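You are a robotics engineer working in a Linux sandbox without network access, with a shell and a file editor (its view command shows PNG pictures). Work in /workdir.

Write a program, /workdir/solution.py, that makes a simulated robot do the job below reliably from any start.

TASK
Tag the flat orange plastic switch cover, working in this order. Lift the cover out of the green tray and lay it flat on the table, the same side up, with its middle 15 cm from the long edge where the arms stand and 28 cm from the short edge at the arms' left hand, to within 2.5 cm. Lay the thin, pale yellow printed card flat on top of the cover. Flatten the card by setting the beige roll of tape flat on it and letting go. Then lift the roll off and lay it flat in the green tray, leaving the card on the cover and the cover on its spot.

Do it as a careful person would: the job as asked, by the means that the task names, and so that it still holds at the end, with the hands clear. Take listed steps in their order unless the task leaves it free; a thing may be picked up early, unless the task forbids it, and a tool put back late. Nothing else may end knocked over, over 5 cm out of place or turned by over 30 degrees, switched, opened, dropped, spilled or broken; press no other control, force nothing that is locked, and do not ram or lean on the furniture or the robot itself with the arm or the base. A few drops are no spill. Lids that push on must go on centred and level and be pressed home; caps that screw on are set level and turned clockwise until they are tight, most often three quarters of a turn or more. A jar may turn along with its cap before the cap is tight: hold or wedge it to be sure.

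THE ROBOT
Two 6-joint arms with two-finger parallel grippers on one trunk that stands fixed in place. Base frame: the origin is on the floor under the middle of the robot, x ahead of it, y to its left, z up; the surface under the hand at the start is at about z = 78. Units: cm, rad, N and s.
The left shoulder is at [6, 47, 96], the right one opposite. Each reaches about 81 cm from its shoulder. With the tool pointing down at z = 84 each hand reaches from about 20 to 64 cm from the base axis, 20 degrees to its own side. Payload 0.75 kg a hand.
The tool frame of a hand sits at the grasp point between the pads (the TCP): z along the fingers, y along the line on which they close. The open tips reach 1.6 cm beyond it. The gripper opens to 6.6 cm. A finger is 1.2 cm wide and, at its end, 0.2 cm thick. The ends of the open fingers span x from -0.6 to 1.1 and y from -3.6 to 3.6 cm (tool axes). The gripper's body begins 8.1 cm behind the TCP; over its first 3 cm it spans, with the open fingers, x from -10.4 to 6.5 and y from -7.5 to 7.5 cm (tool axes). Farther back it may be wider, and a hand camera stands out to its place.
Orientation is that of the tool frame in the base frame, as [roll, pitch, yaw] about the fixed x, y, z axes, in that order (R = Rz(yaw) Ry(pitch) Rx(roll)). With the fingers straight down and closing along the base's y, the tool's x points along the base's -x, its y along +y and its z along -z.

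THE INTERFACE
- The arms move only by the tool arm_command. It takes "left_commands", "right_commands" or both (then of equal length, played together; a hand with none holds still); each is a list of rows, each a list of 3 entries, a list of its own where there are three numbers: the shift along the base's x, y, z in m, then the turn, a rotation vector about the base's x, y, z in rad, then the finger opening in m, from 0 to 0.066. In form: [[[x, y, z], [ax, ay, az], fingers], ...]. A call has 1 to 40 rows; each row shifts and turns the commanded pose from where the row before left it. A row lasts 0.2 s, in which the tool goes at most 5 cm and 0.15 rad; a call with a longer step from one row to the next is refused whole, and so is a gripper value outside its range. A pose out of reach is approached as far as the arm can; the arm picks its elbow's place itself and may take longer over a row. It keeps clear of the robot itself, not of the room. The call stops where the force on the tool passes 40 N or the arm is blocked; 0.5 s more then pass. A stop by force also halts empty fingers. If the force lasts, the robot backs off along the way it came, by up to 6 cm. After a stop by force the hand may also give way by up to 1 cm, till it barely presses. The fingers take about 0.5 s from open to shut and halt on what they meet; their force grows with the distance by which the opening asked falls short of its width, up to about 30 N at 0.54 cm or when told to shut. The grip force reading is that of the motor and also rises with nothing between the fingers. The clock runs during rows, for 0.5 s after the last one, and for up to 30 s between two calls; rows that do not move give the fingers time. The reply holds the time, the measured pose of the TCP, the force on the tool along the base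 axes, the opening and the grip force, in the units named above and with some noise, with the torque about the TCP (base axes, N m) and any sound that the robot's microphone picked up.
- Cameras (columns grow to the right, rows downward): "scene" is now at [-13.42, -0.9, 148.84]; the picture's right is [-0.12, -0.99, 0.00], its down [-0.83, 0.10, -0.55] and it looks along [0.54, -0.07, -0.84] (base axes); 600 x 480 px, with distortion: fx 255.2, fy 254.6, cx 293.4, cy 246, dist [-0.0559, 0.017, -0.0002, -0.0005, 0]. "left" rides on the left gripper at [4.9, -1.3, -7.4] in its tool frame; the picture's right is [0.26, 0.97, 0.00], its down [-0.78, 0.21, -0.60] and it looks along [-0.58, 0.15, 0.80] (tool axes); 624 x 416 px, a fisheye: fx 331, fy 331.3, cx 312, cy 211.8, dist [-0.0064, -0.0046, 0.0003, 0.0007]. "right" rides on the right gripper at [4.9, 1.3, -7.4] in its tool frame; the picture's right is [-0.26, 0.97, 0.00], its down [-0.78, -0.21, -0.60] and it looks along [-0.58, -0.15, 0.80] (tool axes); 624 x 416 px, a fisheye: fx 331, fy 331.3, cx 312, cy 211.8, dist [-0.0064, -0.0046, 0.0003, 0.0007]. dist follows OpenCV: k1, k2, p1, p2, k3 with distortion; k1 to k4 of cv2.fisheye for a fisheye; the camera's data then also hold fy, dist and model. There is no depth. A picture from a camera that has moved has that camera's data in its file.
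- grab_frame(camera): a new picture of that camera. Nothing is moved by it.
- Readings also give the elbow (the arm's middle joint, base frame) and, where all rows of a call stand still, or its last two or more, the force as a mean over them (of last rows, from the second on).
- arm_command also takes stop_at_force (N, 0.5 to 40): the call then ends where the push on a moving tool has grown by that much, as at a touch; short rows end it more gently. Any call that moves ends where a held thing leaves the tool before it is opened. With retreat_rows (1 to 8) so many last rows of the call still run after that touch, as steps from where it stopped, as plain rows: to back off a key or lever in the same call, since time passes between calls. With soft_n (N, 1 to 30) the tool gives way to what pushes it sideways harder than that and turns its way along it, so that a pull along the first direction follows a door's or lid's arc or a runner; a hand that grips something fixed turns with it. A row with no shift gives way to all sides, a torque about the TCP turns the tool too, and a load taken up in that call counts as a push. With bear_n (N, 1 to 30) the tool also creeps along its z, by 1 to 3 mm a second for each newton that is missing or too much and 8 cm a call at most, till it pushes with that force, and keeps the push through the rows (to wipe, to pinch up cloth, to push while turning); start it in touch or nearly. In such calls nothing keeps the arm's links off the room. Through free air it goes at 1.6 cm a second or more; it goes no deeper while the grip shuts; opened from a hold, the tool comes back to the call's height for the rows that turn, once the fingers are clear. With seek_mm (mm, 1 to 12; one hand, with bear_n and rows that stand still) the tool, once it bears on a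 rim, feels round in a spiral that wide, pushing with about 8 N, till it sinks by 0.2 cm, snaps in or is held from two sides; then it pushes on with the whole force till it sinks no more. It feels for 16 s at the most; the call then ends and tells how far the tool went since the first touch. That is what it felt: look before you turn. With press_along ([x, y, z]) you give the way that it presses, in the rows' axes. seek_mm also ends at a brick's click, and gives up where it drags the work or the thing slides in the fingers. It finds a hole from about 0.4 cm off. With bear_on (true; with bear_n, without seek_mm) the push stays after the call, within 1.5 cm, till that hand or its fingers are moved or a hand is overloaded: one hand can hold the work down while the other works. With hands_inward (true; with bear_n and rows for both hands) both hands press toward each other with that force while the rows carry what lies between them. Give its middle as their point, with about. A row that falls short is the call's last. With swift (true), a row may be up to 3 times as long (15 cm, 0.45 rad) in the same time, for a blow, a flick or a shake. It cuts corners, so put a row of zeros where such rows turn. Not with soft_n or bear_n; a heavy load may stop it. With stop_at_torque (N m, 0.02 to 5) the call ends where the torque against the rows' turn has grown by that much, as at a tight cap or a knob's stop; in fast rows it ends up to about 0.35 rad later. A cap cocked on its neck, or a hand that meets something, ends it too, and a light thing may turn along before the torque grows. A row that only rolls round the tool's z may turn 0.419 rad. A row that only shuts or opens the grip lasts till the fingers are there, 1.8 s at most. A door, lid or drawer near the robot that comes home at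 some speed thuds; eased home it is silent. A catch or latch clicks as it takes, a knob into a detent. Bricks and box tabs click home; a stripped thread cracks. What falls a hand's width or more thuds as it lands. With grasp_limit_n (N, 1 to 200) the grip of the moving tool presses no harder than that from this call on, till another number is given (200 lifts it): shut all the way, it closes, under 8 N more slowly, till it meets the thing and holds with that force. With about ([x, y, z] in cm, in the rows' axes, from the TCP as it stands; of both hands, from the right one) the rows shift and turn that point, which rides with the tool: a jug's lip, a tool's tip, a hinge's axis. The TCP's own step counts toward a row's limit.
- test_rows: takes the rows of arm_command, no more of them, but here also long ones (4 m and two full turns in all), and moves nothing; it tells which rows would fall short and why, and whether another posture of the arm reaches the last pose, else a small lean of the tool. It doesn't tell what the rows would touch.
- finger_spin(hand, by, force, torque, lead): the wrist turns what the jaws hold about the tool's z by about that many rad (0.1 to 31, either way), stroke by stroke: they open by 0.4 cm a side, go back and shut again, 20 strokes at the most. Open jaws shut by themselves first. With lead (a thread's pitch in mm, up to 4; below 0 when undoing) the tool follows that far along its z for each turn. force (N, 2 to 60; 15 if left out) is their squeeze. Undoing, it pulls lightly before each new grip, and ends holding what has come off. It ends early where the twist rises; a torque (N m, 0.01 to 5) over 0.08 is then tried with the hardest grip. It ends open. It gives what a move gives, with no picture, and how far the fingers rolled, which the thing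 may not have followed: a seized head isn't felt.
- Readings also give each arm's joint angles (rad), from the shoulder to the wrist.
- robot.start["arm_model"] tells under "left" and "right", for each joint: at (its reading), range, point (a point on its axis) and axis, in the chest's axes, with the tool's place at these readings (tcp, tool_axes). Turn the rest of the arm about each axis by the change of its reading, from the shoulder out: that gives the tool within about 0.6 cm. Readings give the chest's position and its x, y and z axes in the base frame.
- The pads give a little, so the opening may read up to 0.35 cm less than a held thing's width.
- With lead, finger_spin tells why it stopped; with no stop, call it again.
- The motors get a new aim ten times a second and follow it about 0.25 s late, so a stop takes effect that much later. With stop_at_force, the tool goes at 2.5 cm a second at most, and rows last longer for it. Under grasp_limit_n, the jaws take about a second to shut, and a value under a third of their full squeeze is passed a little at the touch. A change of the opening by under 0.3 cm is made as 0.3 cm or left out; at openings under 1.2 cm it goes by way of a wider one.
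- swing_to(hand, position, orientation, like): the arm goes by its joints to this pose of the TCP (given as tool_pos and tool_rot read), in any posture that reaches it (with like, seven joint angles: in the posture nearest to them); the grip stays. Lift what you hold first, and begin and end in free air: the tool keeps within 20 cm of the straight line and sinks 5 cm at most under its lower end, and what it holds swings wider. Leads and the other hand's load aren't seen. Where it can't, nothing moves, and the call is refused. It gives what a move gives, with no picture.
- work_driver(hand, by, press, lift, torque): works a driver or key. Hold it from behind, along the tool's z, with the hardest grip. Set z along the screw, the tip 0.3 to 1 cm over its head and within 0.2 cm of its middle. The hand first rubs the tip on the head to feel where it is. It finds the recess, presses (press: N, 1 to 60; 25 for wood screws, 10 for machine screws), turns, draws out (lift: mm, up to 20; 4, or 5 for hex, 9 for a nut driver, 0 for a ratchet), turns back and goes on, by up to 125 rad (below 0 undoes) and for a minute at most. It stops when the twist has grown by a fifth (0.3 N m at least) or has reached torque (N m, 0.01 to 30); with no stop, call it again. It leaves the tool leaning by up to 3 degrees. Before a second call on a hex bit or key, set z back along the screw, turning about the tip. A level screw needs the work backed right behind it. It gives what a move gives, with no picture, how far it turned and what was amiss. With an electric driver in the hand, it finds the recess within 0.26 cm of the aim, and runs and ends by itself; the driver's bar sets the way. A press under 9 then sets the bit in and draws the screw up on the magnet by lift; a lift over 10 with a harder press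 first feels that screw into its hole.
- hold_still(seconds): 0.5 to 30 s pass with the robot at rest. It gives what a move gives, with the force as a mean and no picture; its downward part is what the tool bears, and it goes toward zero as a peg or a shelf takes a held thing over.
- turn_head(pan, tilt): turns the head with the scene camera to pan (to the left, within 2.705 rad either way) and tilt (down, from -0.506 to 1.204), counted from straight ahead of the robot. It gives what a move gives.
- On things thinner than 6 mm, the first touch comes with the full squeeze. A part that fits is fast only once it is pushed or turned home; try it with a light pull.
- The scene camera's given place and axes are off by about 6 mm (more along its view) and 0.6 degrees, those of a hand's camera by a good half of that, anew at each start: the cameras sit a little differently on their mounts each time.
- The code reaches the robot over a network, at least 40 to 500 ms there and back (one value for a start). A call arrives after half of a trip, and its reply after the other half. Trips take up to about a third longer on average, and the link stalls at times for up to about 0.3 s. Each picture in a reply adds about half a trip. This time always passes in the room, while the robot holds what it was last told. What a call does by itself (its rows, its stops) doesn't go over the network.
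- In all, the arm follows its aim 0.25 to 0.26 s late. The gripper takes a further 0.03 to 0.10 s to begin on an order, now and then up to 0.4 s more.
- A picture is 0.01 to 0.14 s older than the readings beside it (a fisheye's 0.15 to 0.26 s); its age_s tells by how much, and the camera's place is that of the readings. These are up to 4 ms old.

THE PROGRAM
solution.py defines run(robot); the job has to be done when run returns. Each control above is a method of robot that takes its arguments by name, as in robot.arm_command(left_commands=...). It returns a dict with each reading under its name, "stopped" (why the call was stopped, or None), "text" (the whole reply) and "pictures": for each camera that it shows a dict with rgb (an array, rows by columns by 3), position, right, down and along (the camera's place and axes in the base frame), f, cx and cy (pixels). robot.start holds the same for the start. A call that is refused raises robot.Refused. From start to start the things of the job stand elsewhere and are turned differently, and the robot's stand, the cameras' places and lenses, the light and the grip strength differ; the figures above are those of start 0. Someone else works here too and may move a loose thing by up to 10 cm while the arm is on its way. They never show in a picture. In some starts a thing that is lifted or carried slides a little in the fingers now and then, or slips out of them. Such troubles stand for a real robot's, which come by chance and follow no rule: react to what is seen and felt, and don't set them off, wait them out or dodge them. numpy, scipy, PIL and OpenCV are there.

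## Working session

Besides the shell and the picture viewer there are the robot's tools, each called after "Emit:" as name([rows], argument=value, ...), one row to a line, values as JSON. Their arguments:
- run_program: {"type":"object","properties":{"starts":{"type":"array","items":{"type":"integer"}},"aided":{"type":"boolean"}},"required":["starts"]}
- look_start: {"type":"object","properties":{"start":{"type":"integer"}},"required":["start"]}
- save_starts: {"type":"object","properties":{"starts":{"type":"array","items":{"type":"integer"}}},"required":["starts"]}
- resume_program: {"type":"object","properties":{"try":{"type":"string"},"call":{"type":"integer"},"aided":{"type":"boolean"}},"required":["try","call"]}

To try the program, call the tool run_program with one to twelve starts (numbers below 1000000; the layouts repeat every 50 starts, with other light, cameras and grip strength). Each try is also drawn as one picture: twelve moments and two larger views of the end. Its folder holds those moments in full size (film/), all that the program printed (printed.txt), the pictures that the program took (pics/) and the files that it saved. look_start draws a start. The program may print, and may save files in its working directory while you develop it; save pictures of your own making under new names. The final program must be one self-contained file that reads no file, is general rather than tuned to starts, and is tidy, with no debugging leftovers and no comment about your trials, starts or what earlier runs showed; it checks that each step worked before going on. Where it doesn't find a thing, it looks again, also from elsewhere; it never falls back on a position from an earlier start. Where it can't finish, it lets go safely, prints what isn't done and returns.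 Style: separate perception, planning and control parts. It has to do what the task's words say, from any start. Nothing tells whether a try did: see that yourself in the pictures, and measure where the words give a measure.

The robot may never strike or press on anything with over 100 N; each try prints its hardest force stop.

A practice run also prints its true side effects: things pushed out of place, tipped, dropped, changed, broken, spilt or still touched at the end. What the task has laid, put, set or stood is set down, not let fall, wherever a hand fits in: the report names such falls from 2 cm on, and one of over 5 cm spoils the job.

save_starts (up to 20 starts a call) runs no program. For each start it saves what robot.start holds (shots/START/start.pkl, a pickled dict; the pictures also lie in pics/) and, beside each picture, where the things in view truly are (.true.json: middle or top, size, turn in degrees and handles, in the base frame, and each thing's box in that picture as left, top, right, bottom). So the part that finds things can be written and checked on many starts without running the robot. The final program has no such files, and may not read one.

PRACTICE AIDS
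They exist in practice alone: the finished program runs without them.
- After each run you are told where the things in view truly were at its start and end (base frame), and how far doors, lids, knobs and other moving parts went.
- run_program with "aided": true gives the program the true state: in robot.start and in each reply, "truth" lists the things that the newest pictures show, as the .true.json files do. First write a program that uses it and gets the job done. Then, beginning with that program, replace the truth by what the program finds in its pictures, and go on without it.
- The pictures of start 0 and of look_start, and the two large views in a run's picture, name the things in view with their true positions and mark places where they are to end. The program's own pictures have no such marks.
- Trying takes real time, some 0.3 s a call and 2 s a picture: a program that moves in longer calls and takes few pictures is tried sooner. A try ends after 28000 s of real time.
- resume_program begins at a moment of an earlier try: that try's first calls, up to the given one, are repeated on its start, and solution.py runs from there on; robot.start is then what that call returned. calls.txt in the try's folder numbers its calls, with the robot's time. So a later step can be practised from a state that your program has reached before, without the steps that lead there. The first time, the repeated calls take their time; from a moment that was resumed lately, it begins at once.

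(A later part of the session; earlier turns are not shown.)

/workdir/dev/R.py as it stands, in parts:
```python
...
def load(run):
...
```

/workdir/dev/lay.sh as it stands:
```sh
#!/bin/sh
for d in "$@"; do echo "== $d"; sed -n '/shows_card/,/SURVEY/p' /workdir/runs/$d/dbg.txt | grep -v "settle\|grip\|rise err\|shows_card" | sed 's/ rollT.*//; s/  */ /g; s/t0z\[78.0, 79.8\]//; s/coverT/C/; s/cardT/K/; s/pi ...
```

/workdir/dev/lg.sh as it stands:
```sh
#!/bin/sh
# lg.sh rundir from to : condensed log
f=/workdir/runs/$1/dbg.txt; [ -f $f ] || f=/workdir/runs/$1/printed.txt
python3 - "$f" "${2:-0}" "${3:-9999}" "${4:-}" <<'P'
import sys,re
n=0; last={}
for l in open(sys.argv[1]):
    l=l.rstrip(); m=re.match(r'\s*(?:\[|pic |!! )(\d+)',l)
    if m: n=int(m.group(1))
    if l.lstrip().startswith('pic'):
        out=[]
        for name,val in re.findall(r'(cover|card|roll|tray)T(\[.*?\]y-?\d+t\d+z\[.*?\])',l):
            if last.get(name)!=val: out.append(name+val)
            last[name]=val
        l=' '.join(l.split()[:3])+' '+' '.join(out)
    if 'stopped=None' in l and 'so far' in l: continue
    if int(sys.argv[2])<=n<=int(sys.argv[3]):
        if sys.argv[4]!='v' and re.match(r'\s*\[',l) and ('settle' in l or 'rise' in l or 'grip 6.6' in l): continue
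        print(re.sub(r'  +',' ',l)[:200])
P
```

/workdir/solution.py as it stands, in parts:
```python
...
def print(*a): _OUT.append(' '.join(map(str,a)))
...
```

```bash
cd /workdir; grep -n "STEP\|Setback\|SURVEY\|LEG\|LAY" runs/021_start13/dbg.txt | cut -c1-220 | head -70
```

```text
2:SURVEY corner [34.34 19.9  78.  ]y-0 tray[ 19.53 -54.59   0.  ]y-1 cover[ 19.21 -54.77   0.8 ]y-2 card[ 26.9  -10.36   0.  ]y10 roll[  9.84 -16.51   0.  ]y-5
3:STEP laying the cover on its spot
4:LEG cover right tilt20lo [ 53.43 -34.92  78.8 ]y-2 -> [49.28 -8.13 78.  ]y45
38:SURVEY corner [34.2 19.8 78. ]y0 tray[ 19.56 -54.54   0.  ]y-1 cover[ 15.28 -27.92   0.  ]y47 card[ 27.01 -10.31   0.  ]y10 roll[  9.95 -16.47   0.  ]y2
39:STEP laying the card on the cover
42:LEG roll None
43:LEG roll right tilt42lo [44.15  3.33 78.  ]y107 -> [ 68.2 -15.2  78. ]y45
44:LEG roll right tilt42lo [44.15  3.33 78.  ]y107 -> [ 68.2 -15.2  78. ]y45
83:SURVEY corner [34.44 19.92 78.  ]y-0 tray[ 19.54 -54.57   0.  ]y-0 cover[ 15.15 -28.02   0.  ]y47 card[ 26.79 -10.33   0.  ]y10 roll[ 32.51 -34.9    0.  ]y-1
84:STEP laying the card on the cover
101:SURVEY corner [34.3  19.43 78.  ]y0 tray[ 19.1  -54.29   0.  ]y-1 cover[ 14.99 -27.7    0.  ]y46 card[26.88 -1.29  0.  ]y8 roll[ 32.27 -34.78   0.  ]y-2
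102:STEP laying the card on the cover
121:LAY az-15 dip38 card[47.92 -7.75 79.8 ]y51 cover[49.47 -8.16 78.  ]y47 cost6.2
125:LAY az-15 dip38 card[49.14 -7.4  79.8 ]y51 cover[50.68 -7.82 78.  ]y47 cost6.3
135:SURVEY corner [34.1  20.02 78.  ]y-0 tray[ 19.78 -54.72   0.  ]y-0 cover[ 17.53 -28.4    0.  ]y47 card[ 13.93 -27.35   1.11]y49t22.3 roll[ 32.76 -35.08   0.  ]y-1
136:STEP getting the card flat on the cover
137:STEP nudge 0.6 ('right', array([-6.33,  1.86, -0.21]), array([ 4.56, -1.34, -0.  ]), array([ 0.05,  0.17, -0.98]), array([0.3 , 0.94, 0.17]))
150:SURVEY corner [34.2  19.68 78.  ]y0 tray[ 19.45 -54.45   0.  ]y-1 cover[ 18.12 -28.93   0.  ]y50 card[ 15.54 -27.73   0.97]y51t21.0 roll[ 32.52 -34.88   0.  ]y8
151:STEP getting the card flat on the cover
152:STEP nudge 0.5 ('right', array([-5.35,  2.48, -0.07]), array([ 3.63, -1.68, -0.  ]), array([ 0.36,  0.08, -0.93]), array([0.48, 0.84, 0.26]))
167:SURVEY corner [34.3 19.8 78. ]y0 tray[ 19.45 -54.53   0.  ]y-1 cover[ 19.3  -29.27   0.  ]y49 card[ 15.89 -27.89   1.02]y50t18.6 roll[ 32.48 -34.93   0.  ]y-1
168:STEP getting the card flat on the cover
169:STEP nudge 0.6 ('right', array([-5.56,  2.25, -0.12]), array([ 4.4 , -1.78, -0.  ]), array([ 0.37,  0.08, -0.93]), array([0.48, 0.83, 0.26]))
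182:SURVEY corner [34.34 19.8  78.  ]y-0 tray[ 19.55 -54.49   0.  ]y-0 cover[ 20.8  -29.64   0.  ]y47 card[ 17.39 -28.33   1.08]y49t22.2 roll[ 32.55 -34.86   0.  ]y-2
183:STEP getting the card flat on the cover
184:STEP nudge 0.6 ('right', array([-5.97,  2.31, -0.18]), array([ 4.43, -1.71, -0.  ]), array([ 0.06,  0.16, -0.98]), array([0.36, 0.92, 0.17]))
200:SURVEY corner [34.2  19.92 78.  ]y-0 tray[ 19.68 -54.61   0.  ]y-1 cover[ 22.45 -30.35   0.  ]y45 card[ 18.78 -28.89   1.08]y49t22.0 roll[ 32.53 -34.91   0.  ]y-2
201:STEP getting the card flat on the cover
202:STEP nudge 0.7 ('right', array([-5.57,  2.24, -0.18]), array([ 4.64, -1.86, -0.  ]), array([ 0.37,  0.07, -0.93]), array([0.52, 0.81, 0.26]))
215:SURVEY corner [34.34 19.8  78.  ]y-0 tray[ 19.54 -54.49   0.  ]y-0 cover[ 23.61 -30.89   0.  ]y51 card[ 20.26 -29.44   1.07]y49t22.1 roll[ 32.61 -34.89   0.  ]y-19
216:STEP getting the card flat on the cover
217:STEP nudge 0.7 ('right', array([-5.41,  2.34, -0.17]), array([ 4.36, -1.89, -0.  ]), array([ 0.37,  0.06, -0.93]), array([0.54, 0.8 , 0.26]))
232:SURVEY corner [34.34 19.68 78.  ]y0 tray[ 19.42 -54.4    0.  ]y-1 cover[ 24.27 -31.19   0.  ]y54 card[ 21.66 -29.9    1.03]y50t22.4 roll[ 32.47 -34.88   0.  ]y-1
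233:STEP getting the card flat on the cover
234:STEP nudge 0.6 ('right', array([-5.2 ,  2.57, -0.13]), array([ 3.58, -1.77, -0.  ]), array([ 0.37,  0.05, -0.93]), array([0.56, 0.79, 0.26]))
247:SURVEY corner [34.34 19.92 78.  ]y-0 tray[ 19.67 -54.57   0.  ]y-0 cover[ 25.41 -31.57   0.  ]y54 card[ 22.19 -30.04   1.07]y52t22.0 roll[ 32.59 -35.02   0.83]y-5t13.3
248:STEP taking the roll out of the way
249:LEG roll right tilt42lo [ 66.78 -15.24  78.83]y40t13.3 -> [42.34  0.   78.  ]y15
250:LEG roll right tilt42lo [ 66.78 -15.24  78.83]y40t13.3 -> [42.34  0.   78.  ]y15
255:Setback: the right hand doesn't see the roll where it was
258:SURVEY corner [34.3 19.8 78. ]y0 tray[ 19.46 -54.53   0.  ]y-1 cover[ 25.38 -31.5    0.  ]y53 card[ 22.09 -30.     1.06]y53t21.1 roll[ 33.02 -35.31   0.  ]y-11
259:STEP getting the card flat on the cover
260:STEP nudge 0.7 ('right', array([-5.19,  2.37, -0.16]), array([ 4.32, -1.97, -0.  ]), array([ 0.37,  0.05, -0.93]), array([0.56, 0.79, 0.26]))
273:SURVEY corner [34.34 19.8  78.  ]y-0 tray[ 19.54 -54.48   0.  ]y-0 cover[ 26.65 -31.85   0.  ]y54 card[ 23.29 -30.39   1.02]y54t19.5 roll[ 33.38 -35.51   0.76]y3t14.6
274:STEP taking the roll out of the way
275:LEG roll right tilt42lo [ 67.64 -15.78  78.76]y48t14.6 -> [42.34  0.   78.  ]y15
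276:LEG roll right tilt42lo [ 67.64 -15.78  78.76]y48t14.6 -> [42.34  0.   78.  ]y15
281:Setback: the right hand doesn't see the roll where it was
284:SURVEY corner [34.2 19.9 78. ]y0 tray[ 19.56 -54.61   0.  ]y-1 cover[ 26.63 -31.87   0.  ]y53 card[ 23.35 -30.55   1.01]y54t19.5 roll[ 33.48 -35.73   0.79]y4t13.0
285:STEP taking the roll out of the way
286:LEG roll right tilt42lo [ 67.68 -15.83  78.79]y34t13.0 -> [42.2  0.  78. ]y15
287:LEG roll right tilt42lo [ 67.68 -15.83  78.79]y34t13.0 -> [42.2  0.  78. ]y15
292:Setback: the right hand doesn't see the roll where it was
295:SURVEY corner [34.3 19.9 78. ]y0 tray[ 19.45 -54.62   0.  ]y-1 cover[ 26.57 -31.83   0.  ]y54 card[ 23.24 -30.55   1.01]y54t19.5 roll[ 33.33 -35.74   0.81]y4t13.1
296:STEP taking the roll out of the way
297:LEG roll right tilt42lo [ 67.63 -15.84  78.81]y49t13.1 -> [42.3  0.  78. ]y15
298:LEG roll right tilt42lo [ 67.63 -15.84  78.81]y49t13.1 -> [42.3  0.  78. ]y15
303:Setback: the right hand doesn't see the roll where it was
306:SURVEY corner [34.2  19.68 78.  ]y0 tray[ 19.45 -54.44   0.  ]y-1 cover[ 26.66 -31.74   0.  ]y52 card[ 23.28 -30.37   1.01]y54t19.5 roll[ 33.39 -35.6    0.78]y-23t13.1
307:STEP taking the roll out of the way
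308:LEG roll right tilt42lo [ 67.67 -15.85  78.78]y52t13.1 -> [42.2  0.  78. ]y15
309:LEG roll right tilt42lo [ 67.67 -15.85  78.78]y52t13.1 -> [42.2  0.  78. ]y15
314:Setback: the right hand doesn't see the roll where it was
317:SURVEY corner [34.2 19.9 78. ]y0 tray[ 19.57 -54.62   0.  ]y-1 cover[ 26.63 -31.72   0.  ]y54 card[ 23.33 -30.52   1.02]y54t18.7 roll[ 33.52 -35.74   0.76]y4t13.2
318:STEP taking the roll out of the way
319:LEG roll right tilt42lo [ 67.72 -15.84  78.76]y34t13.2 -> [42.2  0.  78. ]y15
320:LEG roll right tilt42lo [ 67.72 -15.84  78.76]y34t13.2 -> [42.2  0.  78. ]y15
325:Setback: the right hand doesn't see the roll where it was
328:SURVEY corner [34.34 19.68 78.  ]y0 tray[ 19.43 -54.4    0.  ]y-1 cover[ 26.39 -31.56   0.  ]y53 card[ 23.19 -30.31   1.05]y54t19.4 roll[ 33.35 -35.49   0.72]y4t14.4
329:STEP taking the roll out of the way
```

View /workdir/runs/021_start13/film.png

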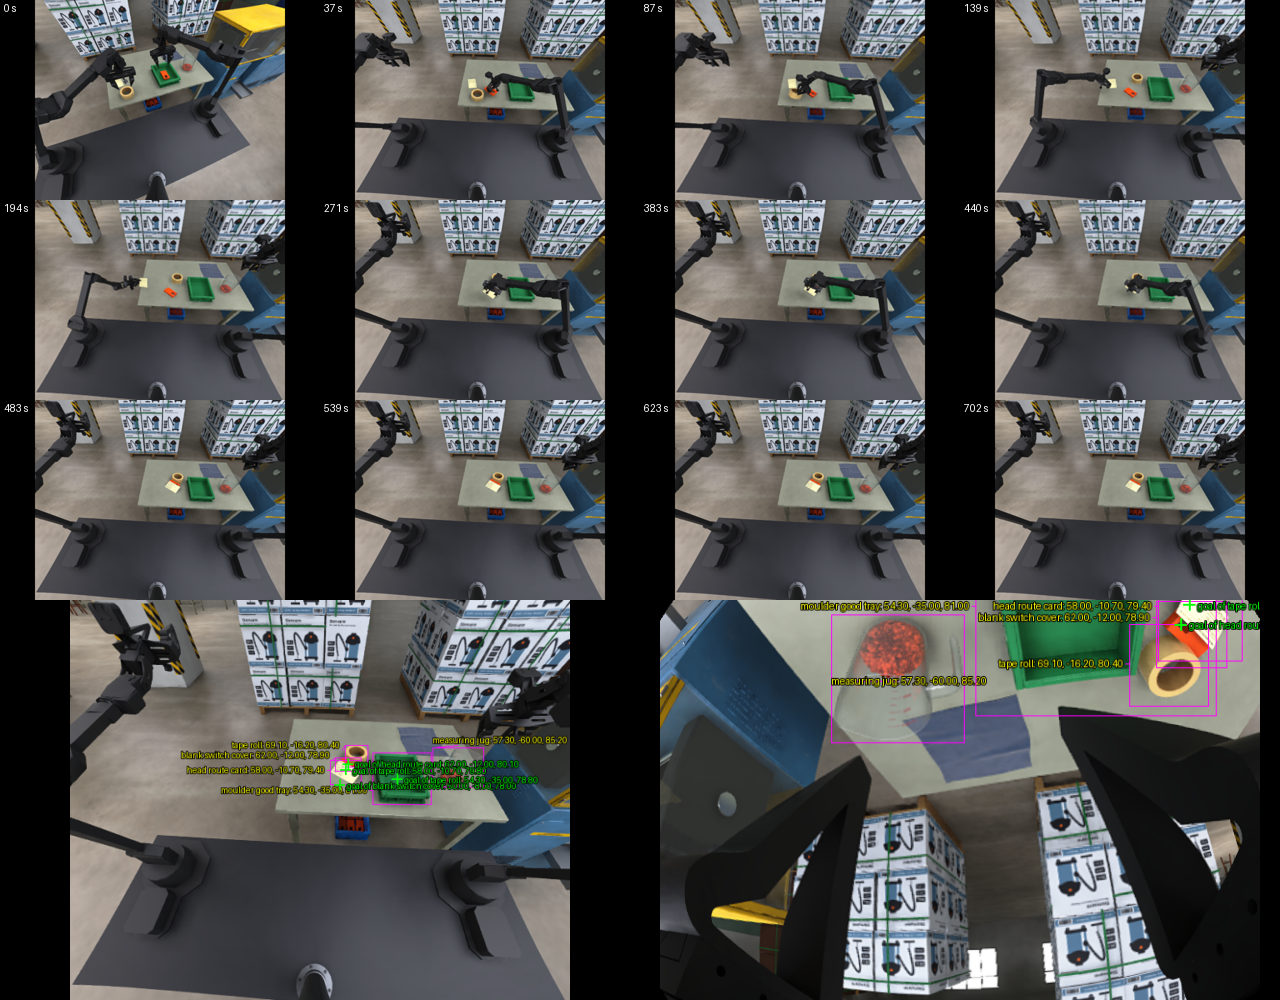

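```bash
cd /workdir; dev/lg.sh 021_start13 88 125 v; dev/lay.sh 021_start8 021_start12
```

```text
pic 88 left 
 locate card exp [63.07 19.89 78. ]y8 -> [62.97 19.97 78. ]y8 lean[-0.2 2.1 -3.2] rise-0.10 vis1.00 m0.97 odd0.2
 [89 t189] l at[62.08 25.77 79.7 ] w6.60 settle err[-0.17 0.1 -0.35][-0.2 0.3 0.2]
 [90 t190] l at[62.34 25.73 79.89] w6.60 settle err[ 0.09 0.06 -0.16][ 0.1 -0.1 -0. ]
 [91 t192] l at[63.72 23.67 79.89] w6.60 settle err[ 0.13 0.11 -0.16][0.1 0. 0. ]
 [92 t194] l at[63.93 23.62 80.09] w1.40 take_card err[ 0.21 -0.05 0.2 ][-0.2 -0.3 0.1]
 [93 t196] l at[63.96 23.67 79.96] w0.00 grip 0.0 24.0
pic 94 left card[62.2, 18.3, 79.3]y-173t8z[78.4, 80.2]
 shows_card True
LAY az-15 dip38 card[47.92 -7.75 79.8 ]y51 cover[49.47 -8.16 78. ]y47 cost6.2
 [95 t203] l at[43.9 -7.21 90.85] w0.00 lay_card err[ 0.23 -0.08 -0.54][ 2.2 -0.8 -0.4]
pic 96 left card[45.1, -10.7, 89.3]y-126t36z[85.9, 92.8]
 locate cover exp [49.47 -8.16 78. ]y47 -> [50.68 -7.82 78. ]y47 lean[ 0.3 -1.5 0.3] rise0.75 vis0.46 m1.00 odd0.7
LAY az-15 dip38 card[49.14 -7.4 79.8 ]y51 cover[50.68 -7.82 78. ]y47 cost6.3
 [97 t205] l at[46.59 -3.96 87.73] w0.00 lay_card err[-0.16 0.09 -0.24][-0. 0.2 0. ]
 [98 t207] l at[46.68 -3.94 86.38] w0.00 settle err[-0.07 0.11 0.41][-0.2 0.1 0.1]
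 [99 t208] l at[46.77 -4.1 86.07] w0.00 settle err[ 0.02 -0.05 0.1 ][-0.3 -0.3 -0.2]
 [100 t212] l at[46.91 -4.44 82.06] w0.90 settle err[-0.02 -0.34 0.29][-0.5 -0.3 -0.6]
 [101 t213] l at[46.87 -4.23 81.76] w0.99 settle err[-0.06 -0.13 -0.01][-0.1 0. -0.4]
 [102 t216] l at[48.57 -4.4 82.28] w6.54 lay_card err[-0.15 0.18 -0.05][0.1 0.2 0.5]
 [103 t218] l at[46.23 -3.25 82.27] w6.53 lay_card err[ 0.56 0.37 -0.01][0.4 0. 0.7]
 [104 t220] l at[44.04 -2.8 87.78] w6.56 lay_card err[-0.26 -0.07 -0.49][ 0.7 0.4 -0.3]
pic 107 scene cover[52.8, -8.5, 78.9]y49t0z[78.0, 79.8] card[48.3, -7.4, 79.4]y-131t21z[78.0, 80.8]
SURVEY corner [34.1 20.02 78. ]y-0 tray[ 19.78 -54.72 0. ]y-0 cover[ 17.53 -28.4 0. ]y47 card[ 13.93 -27.35 1.11]y49t22.3 roll[ 32.76 -35.08 0. ]y-1
STEP getting the card flat on the cover
STEP nudge 0.6 ('right', array([-6.33, 1.86, -0.21]), array([ 4.56, -1.34, -0. ]), array([ 0.05, 0.17, -0.98]), array([0.3 , 0.94, 0.17]))
 [108 t230] r at[ 39.16 -48.76 114.22] w6.56 grip 6.6 0.0
 [109 t234] r at[45.31 -8.46 87.5 ] w6.56 swing_to err[ 0.25 -0.22 -1.46][-1.3 0.8 -0.1] q [0.75 0.69 1.16 0.09 1.17 1.03]
pic 110 right 
 locate card exp [47.98 -7.36 79.11]y49t22.3 -> [47.93 -7.06 80.15]y46t17.9 lean[0. 0. 0.] rise0.41 vis0.82 m0.96 odd0.5
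pic 111 scene 
 [112 t239] r at[42.14 -5.29 85.15] w0.00 nudge_card err[ 0.05 -0.14 0.18][-0.1 -0. 0.1]
 [113 t240] r at[42. -5.26 82.02] w0.00 settle err[-0.09 -0.11 0.05][-0.3 -0.1 0. ]
 [115 t245] r at[41.99 -5.24 80.41] w0.00 touch_down F [0.5, -0.46, 8.75]
 [119 t252] r at[46.57 -6.78 80.43] w0.00 rub [ 4.68 -1.75 -0. ]
 [120 t254] r at[45.07 -6.55 80.43] w0.00 nudge_card err[-0.09 -0.29 -0.5 ][-0.7 0.1 -0.2]
 [121 t256] r at[44.25 -7.25 85.74] w0.00 nudge_card err[-0.47 0.25 -0.6 ][-0.5 0.6 0.4]
pic 124 scene cover[54.0, -9.0, 78.9]y49t0z[78.0, 79.8] card[50.1, -8.1, 79.6]y-131t24z[78.0, 81.1]
SURVEY corner [34.2 19.68 78. ]y0 tray[ 19.45 -54.45 0. ]y-1 cover[ 18.12 -28.93 0. ]y50 card[ 15.54 -27.73 0.97]y51t21.0 roll[ 32.52 -34.88 0. ]y8
STEP getting the card flat on the cover
STEP nudge 0.5 ('right', array([-5.35, 2.48, -0.07]), array([ 3.63, -1.68, -0. ]), array([ 0.36, 0.08, -0.93]), array([0.48, 0.84, 0.26]))
 [125 t265] r at[ 39.85 -48.32 115.36] w6.60 grip 6.6 0.1
== 021_start8
LAY az15 dip38 card[51.09 3.19 79.8 ]y4 cover[51.09 3.19 78. ]y46 cost4.4
 [65 t119] l at[47.48 1.8 90.55] w0.00 lay_card err[ 0.39 0.2 -0.84][ 2.6 0.7 -0.4]
 66 left C[50.3, 2.7, 78.9]y47 K[53.9, 1.2, 85.3]y-172t41z[80.9, 89.7]
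 locate cover exp [51.09 3.19 78. ]y46 -> [49.37 2.89 78. ]y46 lean[-2.7 2.3 -0.3] rise-0.74 vis0.64 m1.00 odd1.1
LAY az15 dip38 card[49.37 2.89 79.8 ]y4 cover[49.37 2.89 78. ]y46 cost4.4
 [67 t121] l at[42.77 4.06 88.53] w0.00 lay_card err[-0.11 0.36 -1.76][2. 0.8 0.2]
 [70 t129] l at[44.5 4.43 81.98] w6.59 lay_card err[-0.34 0.2 -0.36][ 0.7 0.3 -0.3]
 [71 t131] l at[41.96 3.86 82.01] w6.59 lay_card err[0.36 0.21 0.03][ 0.1 -0.2 0.3]
 [72 t133] l at[39.87 3.31 87.64] w6.59 lay_card err[-0.16 -0.03 -0.37][0.6 0.2 0.1]
 75 scene C[52.3, 4.1, 78.9]y49 K[50.7, 4.0, 79.8]y-171t0z[79.8, 79.8]
SURVEY corner [36.29 30.9 78. ]y-1 tray[ 15.16 -60.51 0. ]y0 cover[ 17.45 -25.87 0. ]y49 card[ 15.59 -26.15 1.8 ]y10 roll[ 11.05 -15.24 0. ]y3
== 021_start12
LAY az7 dip38 card[45.03 -2.33 79.8 ]y102 cover[45.82 -2.23 78. ]y-89 cost5.1
 [98 t161] l at[41.3 -3.39 91.04] w0.00 lay_card err[ 0.44 -0. -0.35][ 2.6 -0.2 -0.4]
 99 left C[45.1, -2.3, 78.9]y-89 K[45.5, -6.8, 87.6]y103t41z[84.9, 90.4]
 locate cover exp [45.82 -2.23 78. ]y-89 -> [44.91 -3. 78. ]y-89 lean[-3.8 1.8 2.5] rise-0.72 vis0.72 m1.00 odd1.2
LAY az7 dip38 card[44.11 -3.1 79.8 ]y102 cover[44.91 -3. 78. ]y-89 cost5.1
 [100 t163] l at[39.66 0.95 87.34] w0.00 lay_card err[0.02 0.05 0.02][0.4 0.1 0.1]
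 [104 t171] l at[41.67 1.29 82.13] w6.55 lay_card err[ 0.01 0.12 -0.2 ][ 0.3 0.2 -0.1]
 [105 t173] l at[38.96 1.15 81.81] w6.54 lay_card err[ 0.26 0.25 -0.32][0.3 0.1 0.2]
 [106 t175] l at[36.93 0.79 87.6 ] w6.55 lay_card err[-0.05 -0.1 -0.21][0. 0. 0.1]
 109 scene C[46.8, -2.7, 78.9]y-94 K[44.5, -2.5, 79.8]y94t0z[79.8, 79.9]
SURVEY corner [30.3 25.06 78. ]y0 tray[ 23.7 -55.1 0. ]y-0 cover[ 16.77 -27.64 0. ]y-95 card[ 14.93 -27.75 1.8 ]y-85 roll[ 13.84 -15.1 0. ]y-5
```

```bash
cd /workdir; dev/lay.sh 017_start3 017_start4 017_start5 017_start7 018_start8 018_start9 018_start10 018_start11 018_start12 | grep -v "lay_card\|locate\|SURVEY" | awk '!(/^LAY/ && ++n%2==1)' | cut -c1-130; dev/lay.sh 019_start12 020_start12 | cut -c1-130; git -C /workdir log --oneline 2>/dev/null | head -3; ls runs/018_start12
```

```text
== 017_start3
 61 left C[45.3, -3.1, 78.9]y16 K[45.8, -2.2, 85.4]y28t36z[81.1, 89.7]
LAY az0 dip32 card[43.88 -4.13 79.8 ]y23 cover[44.88 -4.13 78. ]y16 cost4.5
 72 scene C[45.6, -3.2, 78.9]y16 K[44.7, -3.0, 79.8]y22t0z[79.8, 79.8]
== 017_start4
 99 left C[45.4, -7.8, 78.9]y31 K[45.8, -5.9, 87.0]y33t40z[82.6, 91.5]
LAY az-22 dip38 card[44.17 -8.17 79.8 ]y25 cover[45.09 -8.56 78. ]y31 cost4.8
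 110 scene C[45.4, -7.8, 78.9]y32 K[45.3, -7.5, 79.8]y32t0z[79.8, 79.8]
== 017_start5
 80 left C[44.4, -2.1, 78.9]y45 K[44.2, -1.3, 86.9]y-134t32z[83.2, 90.5]
LAY az0 dip32 card[43.68 -2.37 79.8 ]y41 cover[44.68 -2.37 78. ]y45 cost4.3
 91 scene C[44.3, -2.2, 78.9]y45 K[44.1, -2.1, 79.8]y-139t0z[79.8, 79.8]
== 017_start7
 62 left C[45.2, -3.1, 78.9]y89 K[42.8, -7.6, 88.6]y-89t35z[84.7, 92.5]
LAY az-16 dip38 card[46.51 -2.1 79.8 ]y104 cover[46.51 -2.1 78. ]y-90 cost5.1
 73 scene C[45.0, -2.9, 78.9]y88 K[46.0, -3.5, 79.8]y-77t0z[79.8, 79.9]
== 018_start8
 64 left C[50.2, 2.6, 78.9]y46 K[53.6, 0.5, 85.9]y-169t41z[81.6, 90.3]
LAY az15 dip38 card[49.26 2.73 79.8 ]y12 cover[49.26 2.73 78. ]y45 cost4.8
 77 scene C[49.9, 2.4, 78.9]y45 K[50.6, 3.4, 79.8]y-170t0z[79.8, 79.9]
== 018_start9
 69 left C[44.9, -2.2, 78.9]y62 K[43.2, -7.8, 90.4]y-86t33z[87.8, 93.0]
LAY az7 dip38 card[46.65 -1.63 79.8 ]y97 cover[46.65 -1.63 78. ]y61 cost5.4
 80 scene C[45.5, -2.2, 78.9]y61 K[45.3, -2.4, 79.8]y-86t0z[79.8, 79.9]
== 018_start10
 65 left C[49.7, 2.2, 78.9]y60 K[49.7, -1.6, 87.4]y-91t40z[83.9, 90.9]
LAY az-15 dip38 card[49.27 0.9 79.8 ]y86 cover[49.27 0.9 78. ]y61 cost5.4
 77 scene C[49.8, 2.3, 78.9]y60 K[51.0, 3.1, 79.8]y-92t0z[79.8, 79.9]
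== 018_start11
 74 left C[44.4, -2.2, 78.9]y46 K[46.0, -3.4, 86.7]y17t32z[82.9, 90.5]
LAY az7 dip32 card[44.33 -2.05 79.8 ]y14 cover[44.33 -2.05 78. ]y46 cost4.9
 86 scene C[44.2, -2.4, 78.9]y45 K[44.9, -2.0, 79.8]y12t0z[79.8, 79.8]
== 018_start12
 62 left C[44.5, -2.8, 78.9]y92 K[44.9, -7.1, 87.1]y103t41z[84.4, 89.9]
LAY az0 dip38 card[43.29 -3.55 79.8 ]y95 cover[44.29 -3.54 78. ]y-88 cost4.5
 74 scene C[62.2, 54.4, 128.5]y163t92z[122.3, 134.8] K[48.1, -2.6, 78.0]y96t0z[78.0, 78.0]
== 019_start12
== 020_start12
calls.txt
dbg.txt
film
film.png
finds.pkl
log.pkl
pics
printed.txt
solution.pysed: can't read /workdir/runs/019_start12/dbg.txt: No such file or directory
sed: can't read /workdir/runs/020_start12/dbg.txt: No such file or directory
```

```bash
cd /workdir; sed -n '/^class Laying/,/^def plan_pinch/p;/def take_card/,/def move_card/p' runs/018_start12/solution.py; dev/lg.sh 018_start12 56 75 v; ls runs/019_start12 runs/020_start12; cat runs/020_start12/solution.py | tail -40; cat runs/020_start12/printed.txt | head -30
```

```text
class Laying:
    """The card's final pose, and how the hand tips it: about which point, toward which azimuth and by how much."""
    card: Pose
    grip: Pose
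    pivot: np.ndarray
    azimuth: float
    dip: float

    def viewpoint(self):
        """The tool pose from which the hand's camera sees the whole cover below the held card."""
        axes = self.tool().axes
        return Pose(self.card.position - axes @ [-0.5, 6.5, 10.5], axes)

    def tool(self, height=CARD.length, opening=None):
        """The tool pose when the card's near edge is so high over the cover; it levers shut fingers a little apart."""
        level = self.card @ self.grip
        reach = (self.pivot - near_edge(level)) @ heading(self.azimuth)
        tilt = min(self.dip, np.arcsin(min(1.0, height / reach)))
        edge = near_edge(tipped(level, self.pivot, self.azimuth, tilt))
        dipped = tipped(level, near_edge(level), self.azimuth, self.dip)
        opening = CARD_OVERLAP * np.sin(self.dip - tilt) if opening is None else opening
        return under_card(dipped.shifted(edge - near_edge(level)), opening)


def plan_laying(planner, scene, grip, azimuths=np.radians(np.arange(-150, 61, 7.5))):
    """The cheapest way to lay the held card on the cover: far end first, with the lower finger ending beside it."""
    cover = scene.poses[COVER]
    top = cover.place(COVER.rim(COVER.height))
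    around = Surroundings(scene, without=[CARD], close=[COVER])
    others = Surroundings(scene, without=[CARD, COVER])
    choices = []
    for azimuth in azimuths:
        centred = Pose.flat(*top.mean(axis=0), azimuth - azimuth_of(grip))
        for offset in np.arange(0.0, 2.1, 0.25):
            card = centred.shifted(-offset * heading(azimuth))
            if COVER.side_distance(cover.local((card @ grip).place([[x, 0.0, TIP] for x in FINGER_X]))).min() > 0.2:
                break
        corners = card.place(CARD.corners)
        shared = cv2.intersectConvexConvex(*(c[:, :2].astype(np.float32) for c in (corners, top)))[1][:, 0]
        pivot = np.r_[shared[np.argmax(shared @ heading(azimuth)[:2])], top[0, 2]]
        beyond = np.max((corners - pivot) @ heading(azimuth))
        for dip in np.radians([27, 32, 38]):
            if beyond * np.sin(dip) > COVER.height - 0.2 or others.from_things(card.place(CARD.skeleton)).min() < -0.3:
                continue
            laying = Laying(card, grip, pivot, azimuth, dip)
            lowered = laying.tool(0.0, FULL_OPENING)
            poses = ((laying.viewpoint(), 0.0), (laying.tool(), 0.0), (laying.tool(CARD_RELEASE), 0.0),
                     (lowered, FULL_OPENING), (lowered.shifted(-2 * heading(azimuth)), FULL_OPENING))
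            cost = max(planner.cost(pose, opening, around, WRIST_UP) for pose, opening in poses)
            choices.append(Choice(cost + 5.0 * dip ** 2 + 0.7 * offset + 0.5 * beyond
                                  + 3.0 * np.sin(card.yaw - cover.yaw) ** 2, then=laying))
    return cheapest(choices)


def plan_pinch(planner, scene, azimuths=np.radians(np.arange(-110, -19, 7.5))):
    def take_card(self, pinch):
        """Takes the overhanging card by its faces."""
        azimuth = azimuth_of(pinch.opened)
        forward = heading(azimuth)
        high = card_viewpoint(self.planners[0], self.scene, pinch.opened.shifted(-5.0 * forward).raised(5.0), 4.0)
        arm = self.approach("left", high, CARD, WRIST_UP)

        def replanned():
            choice = cheapest(pinch_choices(arm.planner, self.scene, [azimuth], [pinch.dip]))
            if choice.then is None or self.scene.poses[CARD].tilt > 0.01:
                raise Setback("no way was found to take the card")
            return choice.then

        low = card_viewpoint(arm.planner, self.scene, replanned().opened.shifted(-3.5 * forward), 1.5)
        arm.settle(low, tolerance=0.5, across=0.5)
        self.look(CARD, SECOND_LOOK_WRIST_UP)
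        pinch = replanned()
        arm.settle(pinch.opened.shifted(-2.5 * forward), tolerance=0.4, across=0.4)
        arm.settle(pinch.opened, tolerance=0.3, speed=1.0)
        held = pinch.grip.inverse().shifted(arm.pose.local(pinch.opened.position) * [1.0, 0.0, 1.0])
        arm.glide(arm.pose.shifted(pinch.shut.position - pinch.opened.position), openings=[1.4])
        arm.grip(0.0)
        if not shows_card(arm.view(), arm.reading @ held):
            raise Setback("the card isn't in the left hand")
        self.load = Load(CARD, held)

    def lay_card(self):
        """Carries the card over the cover, rests its far end there, and lowers its near end in a grip that gives."""
        arm, grip = self.arm, self.load.pose.inverse()
        arm.planner.bias = Bias(np.eye(3), 0.0)
        self.scene = self.surveyed
        laying = plan_laying(arm.planner, self.scene, grip).then
        path = laying and arm.planner.carry(arm.pose, laying.viewpoint(), self.load.points, self.around(without=[CARD]),
                                            CLEARANCE[CARD], WRIST_UP)
        if path is None:
            raise Setback("no way was found to carry the card to the cover")
        arm.glide(*path)
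        self.look(COVER, FIRST_LOOK_WRIST_UP)
        laying = plan_laying(arm.planner, self.scene, grip, laying.azimuth + np.radians([0, -7, 7])).then
        if laying is None:
            raise Setback("no way was found to lay the card")
        arm.glide(laying.tool().raised(2.5))
        arm.settle(laying.tool().raised(0.3), speed=1.0)
        arm.limit_grip(SOFT_GRIP)
        arm.glide(*map(laying.tool, np.linspace(6.0, CARD_RELEASE, 6)), speed=0.5)
        self.load = None
        arm.glide(laying.tool(0.0, FULL_OPENING), openings=[FULL_OPENING], speed=0.4)
        arm.limit_grip(FULL_GRIP)
        arm.glide(arm.pose.shifted(-3.0 * heading(laying.azimuth)), speed=0.8)
        self.scene = self.scene.with_pose(CARD, laying.card)
        arm.glide(arm.pose.shifted(-2.0 * heading(laying.azimuth)).raised(6.0))

    def move_card(self):
 [56 t94] l at[61.64 27.54 79.75] w6.60 settle err[-0.03 0.01 -0.3 ][0.3 0.5 0.1]
 [57 t96] l at[63.36 25.68 79.81] w6.60 settle err[ 0.08 0.06 -0.24][-0. -0.1 -0.1]
 [58 t97] l at[63.45 25.73 79.76] w1.44 take_card err[ 0.09 0.05 -0.05][-0.1 0.1 0.4]
 [59 t99] l at[63.43 25.75 79.63] w0.00 grip 0.0 18.3
pic 60 left card[64.1, 21.7, 79.5]y44t7z[79.0, 80.1]
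 shows_card True
LAY az7 dip38 card[44.51 -2.83 79.8 ]y102 cover[45.25 -2.73 78. ]y-88 cost4.6
 [61 t105] l at[40.57 -3.66 90.59] w0.00 lay_card err[ 0.23 0.22 -0.8 ][ 2.3 -0.1 -0.3]
pic 62 left card[44.9, -7.1, 87.1]y103t41z[84.4, 89.9]
 locate cover exp [45.25 -2.73 78. ]y-88 -> [44.29 -3.54 78. ]y-88 lean[-3.7 1.7 2.5] rise-0.74 vis0.67 m1.00 odd1.2
LAY az0 dip38 card[43.29 -3.55 79.8 ]y95 cover[44.29 -3.54 78. ]y-88 cost4.5
 [63 t107] l at[40.89 1.02 87.23] w0.00 lay_card err[-0.12 0.03 -0.07][0.3 0.2 0. ]
 [64 t109] l at[40.94 1.01 85.58] w0.00 settle err[-0.07 0.02 0.48][-0.3 -0.1 -0.2]
 [65 t110] l at[41.01 1.18 84.89] w0.00 settle err[-0. 0.19 -0.21][ 0. 0.2 -0.1]
 [67 t114] l at[40.07 1.06 82.54] w0.00 lay_card err[0.38 0.09 0.72][-0.7 -0.7 0.6]
 [68 t116] l at[41.37 0.77 83.27] w6.34 lay_card err[ 0.07 -0.22 0.93][-0.1 -1.2 -0.2]
 [70 t119] l at[38.68 0.75 83.33] w6.43 lay_card err[0.28 0.05 0.05][-0.5 0.2 0.2]
 [71 t121] l at[36.04 1.06 87.24] w6.60 lay_card err[-0.64 0.33 -2.09][1.6 1.4 0.3]
pic 74 scene cover[62.2, 54.4, 128.5]y163t92z[122.3, 134.8] card[48.1, -2.6, 78.0]y96t0z[78.0, 78.0]
SURVEY corner [30.3 25.28 78. ]y0 tray[ 23.82 -55.26 0. ]y-0 cover[ 16.88 -27.86 0. ]y-84 card[ 16.93 -27.82 1.8 ]y-83 roll[ 13.82 -15.22 0. ]y2
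STEP getting the cover back on its spot
 [75 t130] r at[ 39.41 -48.61 114.99] w6.60 grip 6.6 0.0
runs/019_start12:
calls.txt
film
film.png
pics
printed.txt
solution.py

runs/020_start12:
calls.txt
film
film.png
pics
printed.txt
solution.py
def run(robot):
    out=[]
    def c(tag,n,w,dz=0.0,**k):
        r=robot.arm_command(left_commands=[[[0,0,dz],[0,0,0],w]]*n,**k); out.append(f"{tag}:z{r['left_tool_pos'][2]} w{r['left_gripper_width']} g{r['left_finger_force']} {r['stopped'] or ''}")
    def t():
        r=robot.grab_frame(camera='left'); out.append(str([(x['centre'],x['tilt']) for x in r['truth'] if 'card' in x['name']]))
    for w in (0.0008,0.0005,0.0003,0.0001,0.00001):
        c('open',3,0.014); c(f'w{w*100}',4,w)
    c('open',3,0.014); c('w.01lim',6,0.0001,grasp_limit_n=2); c('r',5,0.0001)
    c('up',6,0.0001,0.01); t(); c('down',6,0.0001,-0.01); t(); c('down',3,0.0001,-0.005);t(); c('down',3,0.0001,-0.005); t(); c('up',8,0.0001,0.01); t(); c('r',8,0.0001)
    print(' | '.join(out))
open:z79.71 w1.44 g0.1  | w0.08:z79.59 w0.0 g18.1  | open:z79.59 w1.4 g0.1  | w0.05:z79.59 w0.0 g20.2  | open:z79.58 w1.4 g0.1  | w0.03:z79.57 w0.0 g19.9  | open:z79.56 w1.4 g0.2  | w0.01:z79.55 w0.0 g20.3  | open:z79.53 w1.4 g0.0  | w0.001:z79.52 w0.0 g20.2  | open:z79.51 w1.4 g0.0  | w.01lim:z79.43 w0.0 g7.8  | r:z79.41 w0.0 g7.8  | up:z83.43 w0.0 g7.6  | [([64.0, 21.3, 83.5], 8)] | down:z79.55 w0.0 g7.6  | [([64.2, 21.4, 79.5], 7)] | down:z78.31 w0.01 g7.8  | [([64.3, 21.4, 78.3], 4)] | down:z77.69 w0.11 g10.3  | [([64.6, 21.3, 78.2], 3)] | up:z82.39 w0.0 g7.4  | [([64.0, 21.3, 82.3], 8)] | r:z82.38 w0.0 g7.7 
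```

```bash
cd /workdir; grep -h "grip 0.0" runs/021_start*/dbg.txt | cut -c1-100; cat runs/019_start12/solution.py | tail -12; cat runs/019_start12/printed.txt; python3 - <<'P'
import pickle
for s in (8,12,13):
    L=pickle.load(open(f'/workdir/runs/021_start{s}/log.pkl','rb'))
    for i,(n,name,kw,r,p) in enumerate(L):
        if kw.get('grasp_limit_n')==2.0:
            for n,name,kw,r,p in L[i-1:i+11]:
                print(s,n,name,len(kw.get('left_commands',[])),r.get('left_gripper_width'),r.get('left_finger_force'),r.get('left_force'))
P
```

```text
  [48 t72] r at[ 51.44 -29.67  80.66] w5.89 grip 0.0 21.3
  [96 t155] l at[63.59 25.25 80.07] w0.00 grip 0.0 19.8
  [165 t284] l at[44.79 13.31 81.02] w2.02 grip 0.0 20.6
  [190 t333] r at[40.17 -3.87 82.68] w1.71 grip 0.0 21.1
  [15 t24] r at[ 54.64 -35.1   81.03] w5.88 grip 0.0 33.3
  [42 t80] r at[40.78  2.36 82.  ] w2.00 grip 0.0 33.2
  [93 t196] l at[63.96 23.67 79.96] w0.00 grip 0.0 24.0
  [17 t24] r at[ 49.93 -30.71  80.83] w5.89 grip 0.0 33.2
  [63 t113] l at[57.57 30.92 79.82] w0.00 grip 0.0 11.2
  [119 t219] l at[45.16 18.43 81.01] w1.66 grip 0.0 32.8
  [144 t272] r at[51.15 -2.8  83.42] w2.34 grip 0.0 33.2
def run(robot):
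    out=[]
    def c(tag,n,w,dz=0.0,**k):
        r=robot.arm_command(left_commands=[[[0,0,dz],[0,0,0],w]]*n,**k); out.append(f"{tag}:t{r['time']:.1f} w{r['left_gripper_width']} g{r['left_finger_force']}")
    c('lim2',3,0.0,grasp_limit_n=2); c('r',5,0.0); c('up',4,0.0,0.005); c('r',10,0.0); c('lim8',5,0.0,grasp_limit_n=8); c('lim2',8,0.0,0.001,grasp_limit_n=2)
    c('w.01',5,0.0001); c('w.05',5,0.0005); c('w0',5,0.0); c('lim200',3,0.0,grasp_limit_n=200); c('w.01',5,0.0001); c('w.1',5,0.001);c('w.2',5,0.002)
    robot.grab_frame(camera='left')
    print(' | '.join(out))
lim2:t99.2 w0.0 g12.8 | r:t100.8 w0.0 g12.8 | up:t102.3 w0.0 g12.9 | r:t105.0 w0.0 g12.6 | lim8:t106.7 w0.0 g12.6 | lim2:t108.9 w0.0 g13.0 | w.01:t110.6 w0.0 g13.0 | w.05:t112.3 w0.0 g12.6 | w0:t114.0 w0.0 g12.9 | lim200:t115.2 w0.0 g13.1 | w.01:t116.9 w0.0 g12.8 | w.1:t118.6 w0.0 g12.8 | w.2:t120.3 w0.21 g0.2
8 62 arm_command 2 1.41 0.1 [-11.8, -0.4, 6.6]
8 63 arm_command 3 0.0 11.2 [-8.3, -1.0, 5.7]
8 64 grab_frame 0 None None None
8 65 arm_command 24 0.0 10.5 [-12.9, 25.9, -0.5]
8 66 grab_frame 0 None None None
8 67 arm_command 4 0.0 10.7 [9.7, -22.3, -4.0]
8 68 arm_command 2 0.0 10.6 [9.5, -21.5, -5.0]
8 69 arm_command 19 0.64 4.5 [-0.9, -0.4, 4.9]
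8 70 arm_command 10 6.59 0.0 [-10.2, 16.6, 5.3]
8 71 arm_command 6 6.59 0.0 [9.8, -18.9, -8.6]
8 72 arm_command 5 6.59 0.0 [0.9, 2.1, -7.5]
8 73 arm_command 23 6.59 0.1 [16.1, -0.8, 5.6]
12 95 arm_command 2 1.35 0.1 [-8.3, 2.1, 8.8]
12 96 arm_command 3 0.0 19.8 [-6.1, 0.8, 6.7]
12 97 grab_frame 0 None None None
12 98 arm_command 27 0.0 19.9 [-10.8, 29.6, 0.7]
12 99 grab_frame 0 None None None
12 100 arm_command 5 0.0 20.1 [9.0, -23.6, -6.0]
12 101 arm_command 6 0.0 20.1 [0.4, -4.6, 4.9]
12 102 arm_command 2 0.0 19.9 [-6.2, 20.0, 4.4]
12 103 arm_command 8 0.7 3.7 [-8.5, 18.2, 6.8]
12 104 arm_command 10 6.55 0.1 [-9.2, 19.6, 5.7]
12 105 arm_command 7 6.54 0.0 [9.0, -20.2, -9.1]
12 106 arm_command 5 6.55 0.0 [5.8, -14.6, -7.9]
13 92 arm_command 2 1.4 0.1 [-13.5, 3.0, 7.0]
13 93 arm_command 3 0.0 24.0 [-4.4, 1.6, 4.1]
13 94 grab_frame 0 None None None
13 95 arm_command 27 0.0 23.8 [-9.0, 22.1, 0.6]
13 96 grab_frame 0 None None None
13 97 arm_command 5 0.0 24.1 [9.8, -20.4, -5.5]
13 98 arm_command 5 0.0 24.2 [-7.0, 11.1, 5.0]
13 99 arm_command 2 0.0 24.0 [-5.2, 7.2, 5.5]
13 100 arm_command 10 0.9 4.8 [-4.1, 5.6, 6.0]
13 101 arm_command 3 0.99 5.0 [-3.0, 4.9, 4.9]
13 102 arm_command 10 6.54 0.0 [-10.8, 19.5, 8.1]
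13 103 arm_command 7 6.53 0.0 [11.0, -17.4, -5.8]
```

```bash
cd /workdir; for r in 017_start3 017_start4 017_start5 017_start7 018_start8 018_start9 018_start10 018_start11 018_start12; do echo $r $(grep "^LAY" runs/$r/dbg.txt | tail -1 | cut -c1-16) $(grep "grip 0.0" runs/$r/dbg.txt | grep "w0.0" | sed 's/.*grip 0.0//'); grep "lay_card" runs/$r/dbg.txt | sed -n '3,4p' | cut -c1-110; done
```

```text
017_start3 LAY az0 dip32 ca 27.9
  [65 t100] l at[37.04 -3.5  82.05] w0.75 lay_card err[-0.21 -0.01  0.2 ][-0.3 -0.3 -0.1]
  [66 t103] l at[38.47 -3.41 82.13] w6.58 lay_card err[-0.22  0.08 -0.42][ 0.4  0.3 -0.2]
017_start4 LAY az-22 dip38 29.7
  [103 t181] l at[38.85 -6.53 82.12] w0.91 lay_card err[-0.04  0.04  0.25][ 0.  -0.5 -0.3]
  [104 t184] l at[40.14 -7.22 81.89] w6.60 lay_card err[-0.27 -0.03 -0.45][0.2 0.5 0.1]
017_start5 LAY az0 dip32 ca 29.0
  [84 t132] l at[37.32 -2.66 81.85] w0.72 lay_card err[0.12 0.26 0.01][ 0.  -0.2 -0.4]
  [85 t135] l at[38.47 -3.11 82.41] w6.60 lay_card err[-0.17 -0.19 -0.13][ 0.   0.4 -0.1]
017_start7 LAY az-16 dip38 19.2
  [66 t122] l at[42.01  3.08 82.  ] w0.77 lay_card err[0.07 0.34 0.15][-0.  -0.2  0.3]
  [67 t125] l at[43.29  2.31 81.99] w6.61 lay_card err[-0.22  0.   -0.34][ 0.4  0.3 -0.3]
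018_start8 LAY az15 dip38 c 31.0
  [70 t126] l at[43.06  3.83 81.8 ] w0.70 lay_card err[ 0.    0.18 -0.07][ 0.1  0.2 -0.3]
  [71 t129] l at[44.39  4.13 81.97] w6.59 lay_card err[-0.26  0.06 -0.37][ 0.7  0.3 -0.2]
018_start9 LAY az7 dip38 ca 30.6
  [73 t136] l at[43.04  2.44 82.09] w0.65 lay_card err[0.14 0.1  0.27][-0.1 -0.4 -0.1]
  [74 t138] l at[44.03  2.52 82.26] w6.51 lay_card err[-0.45 -0.03 -0.08][ 0.7  0.2 -0.3]
018_start10 LAY az-15 dip38 29.6
  [70 t126] l at[46.68  6.61 81.9 ] w0.56 lay_card err[0.16 0.19 0.07][ 0.3 -0.1  0.3]
  [71 t128] l at[47.99  6.03 82.  ] w6.57 lay_card err[-0.09  0.03 -0.34][ 0.2  0.2 -0. ]
018_start11 LAY az7 dip32 ca 30.6
  [79 t135] l at[38.15 -1.38 82.01] w0.51 lay_card err[0.03 0.1  0.17][-0.3 -0.5 -0. ]
  [80 t138] l at[39.37 -1.32 82.1 ] w6.60 lay_card err[-0.18 -0.03 -0.44][ 0.7  0.  -0.2]
018_start12 LAY az0 dip38 ca 18.3
  [67 t114] l at[40.07  1.06 82.54] w0.00 lay_card err[0.38 0.09 0.72][-0.7 -0.7  0.6]
  [68 t116] l at[41.37  0.77 83.27] w6.34 lay_card err[ 0.07 -0.22  0.93][-0.1 -1.2 -0.2]
```

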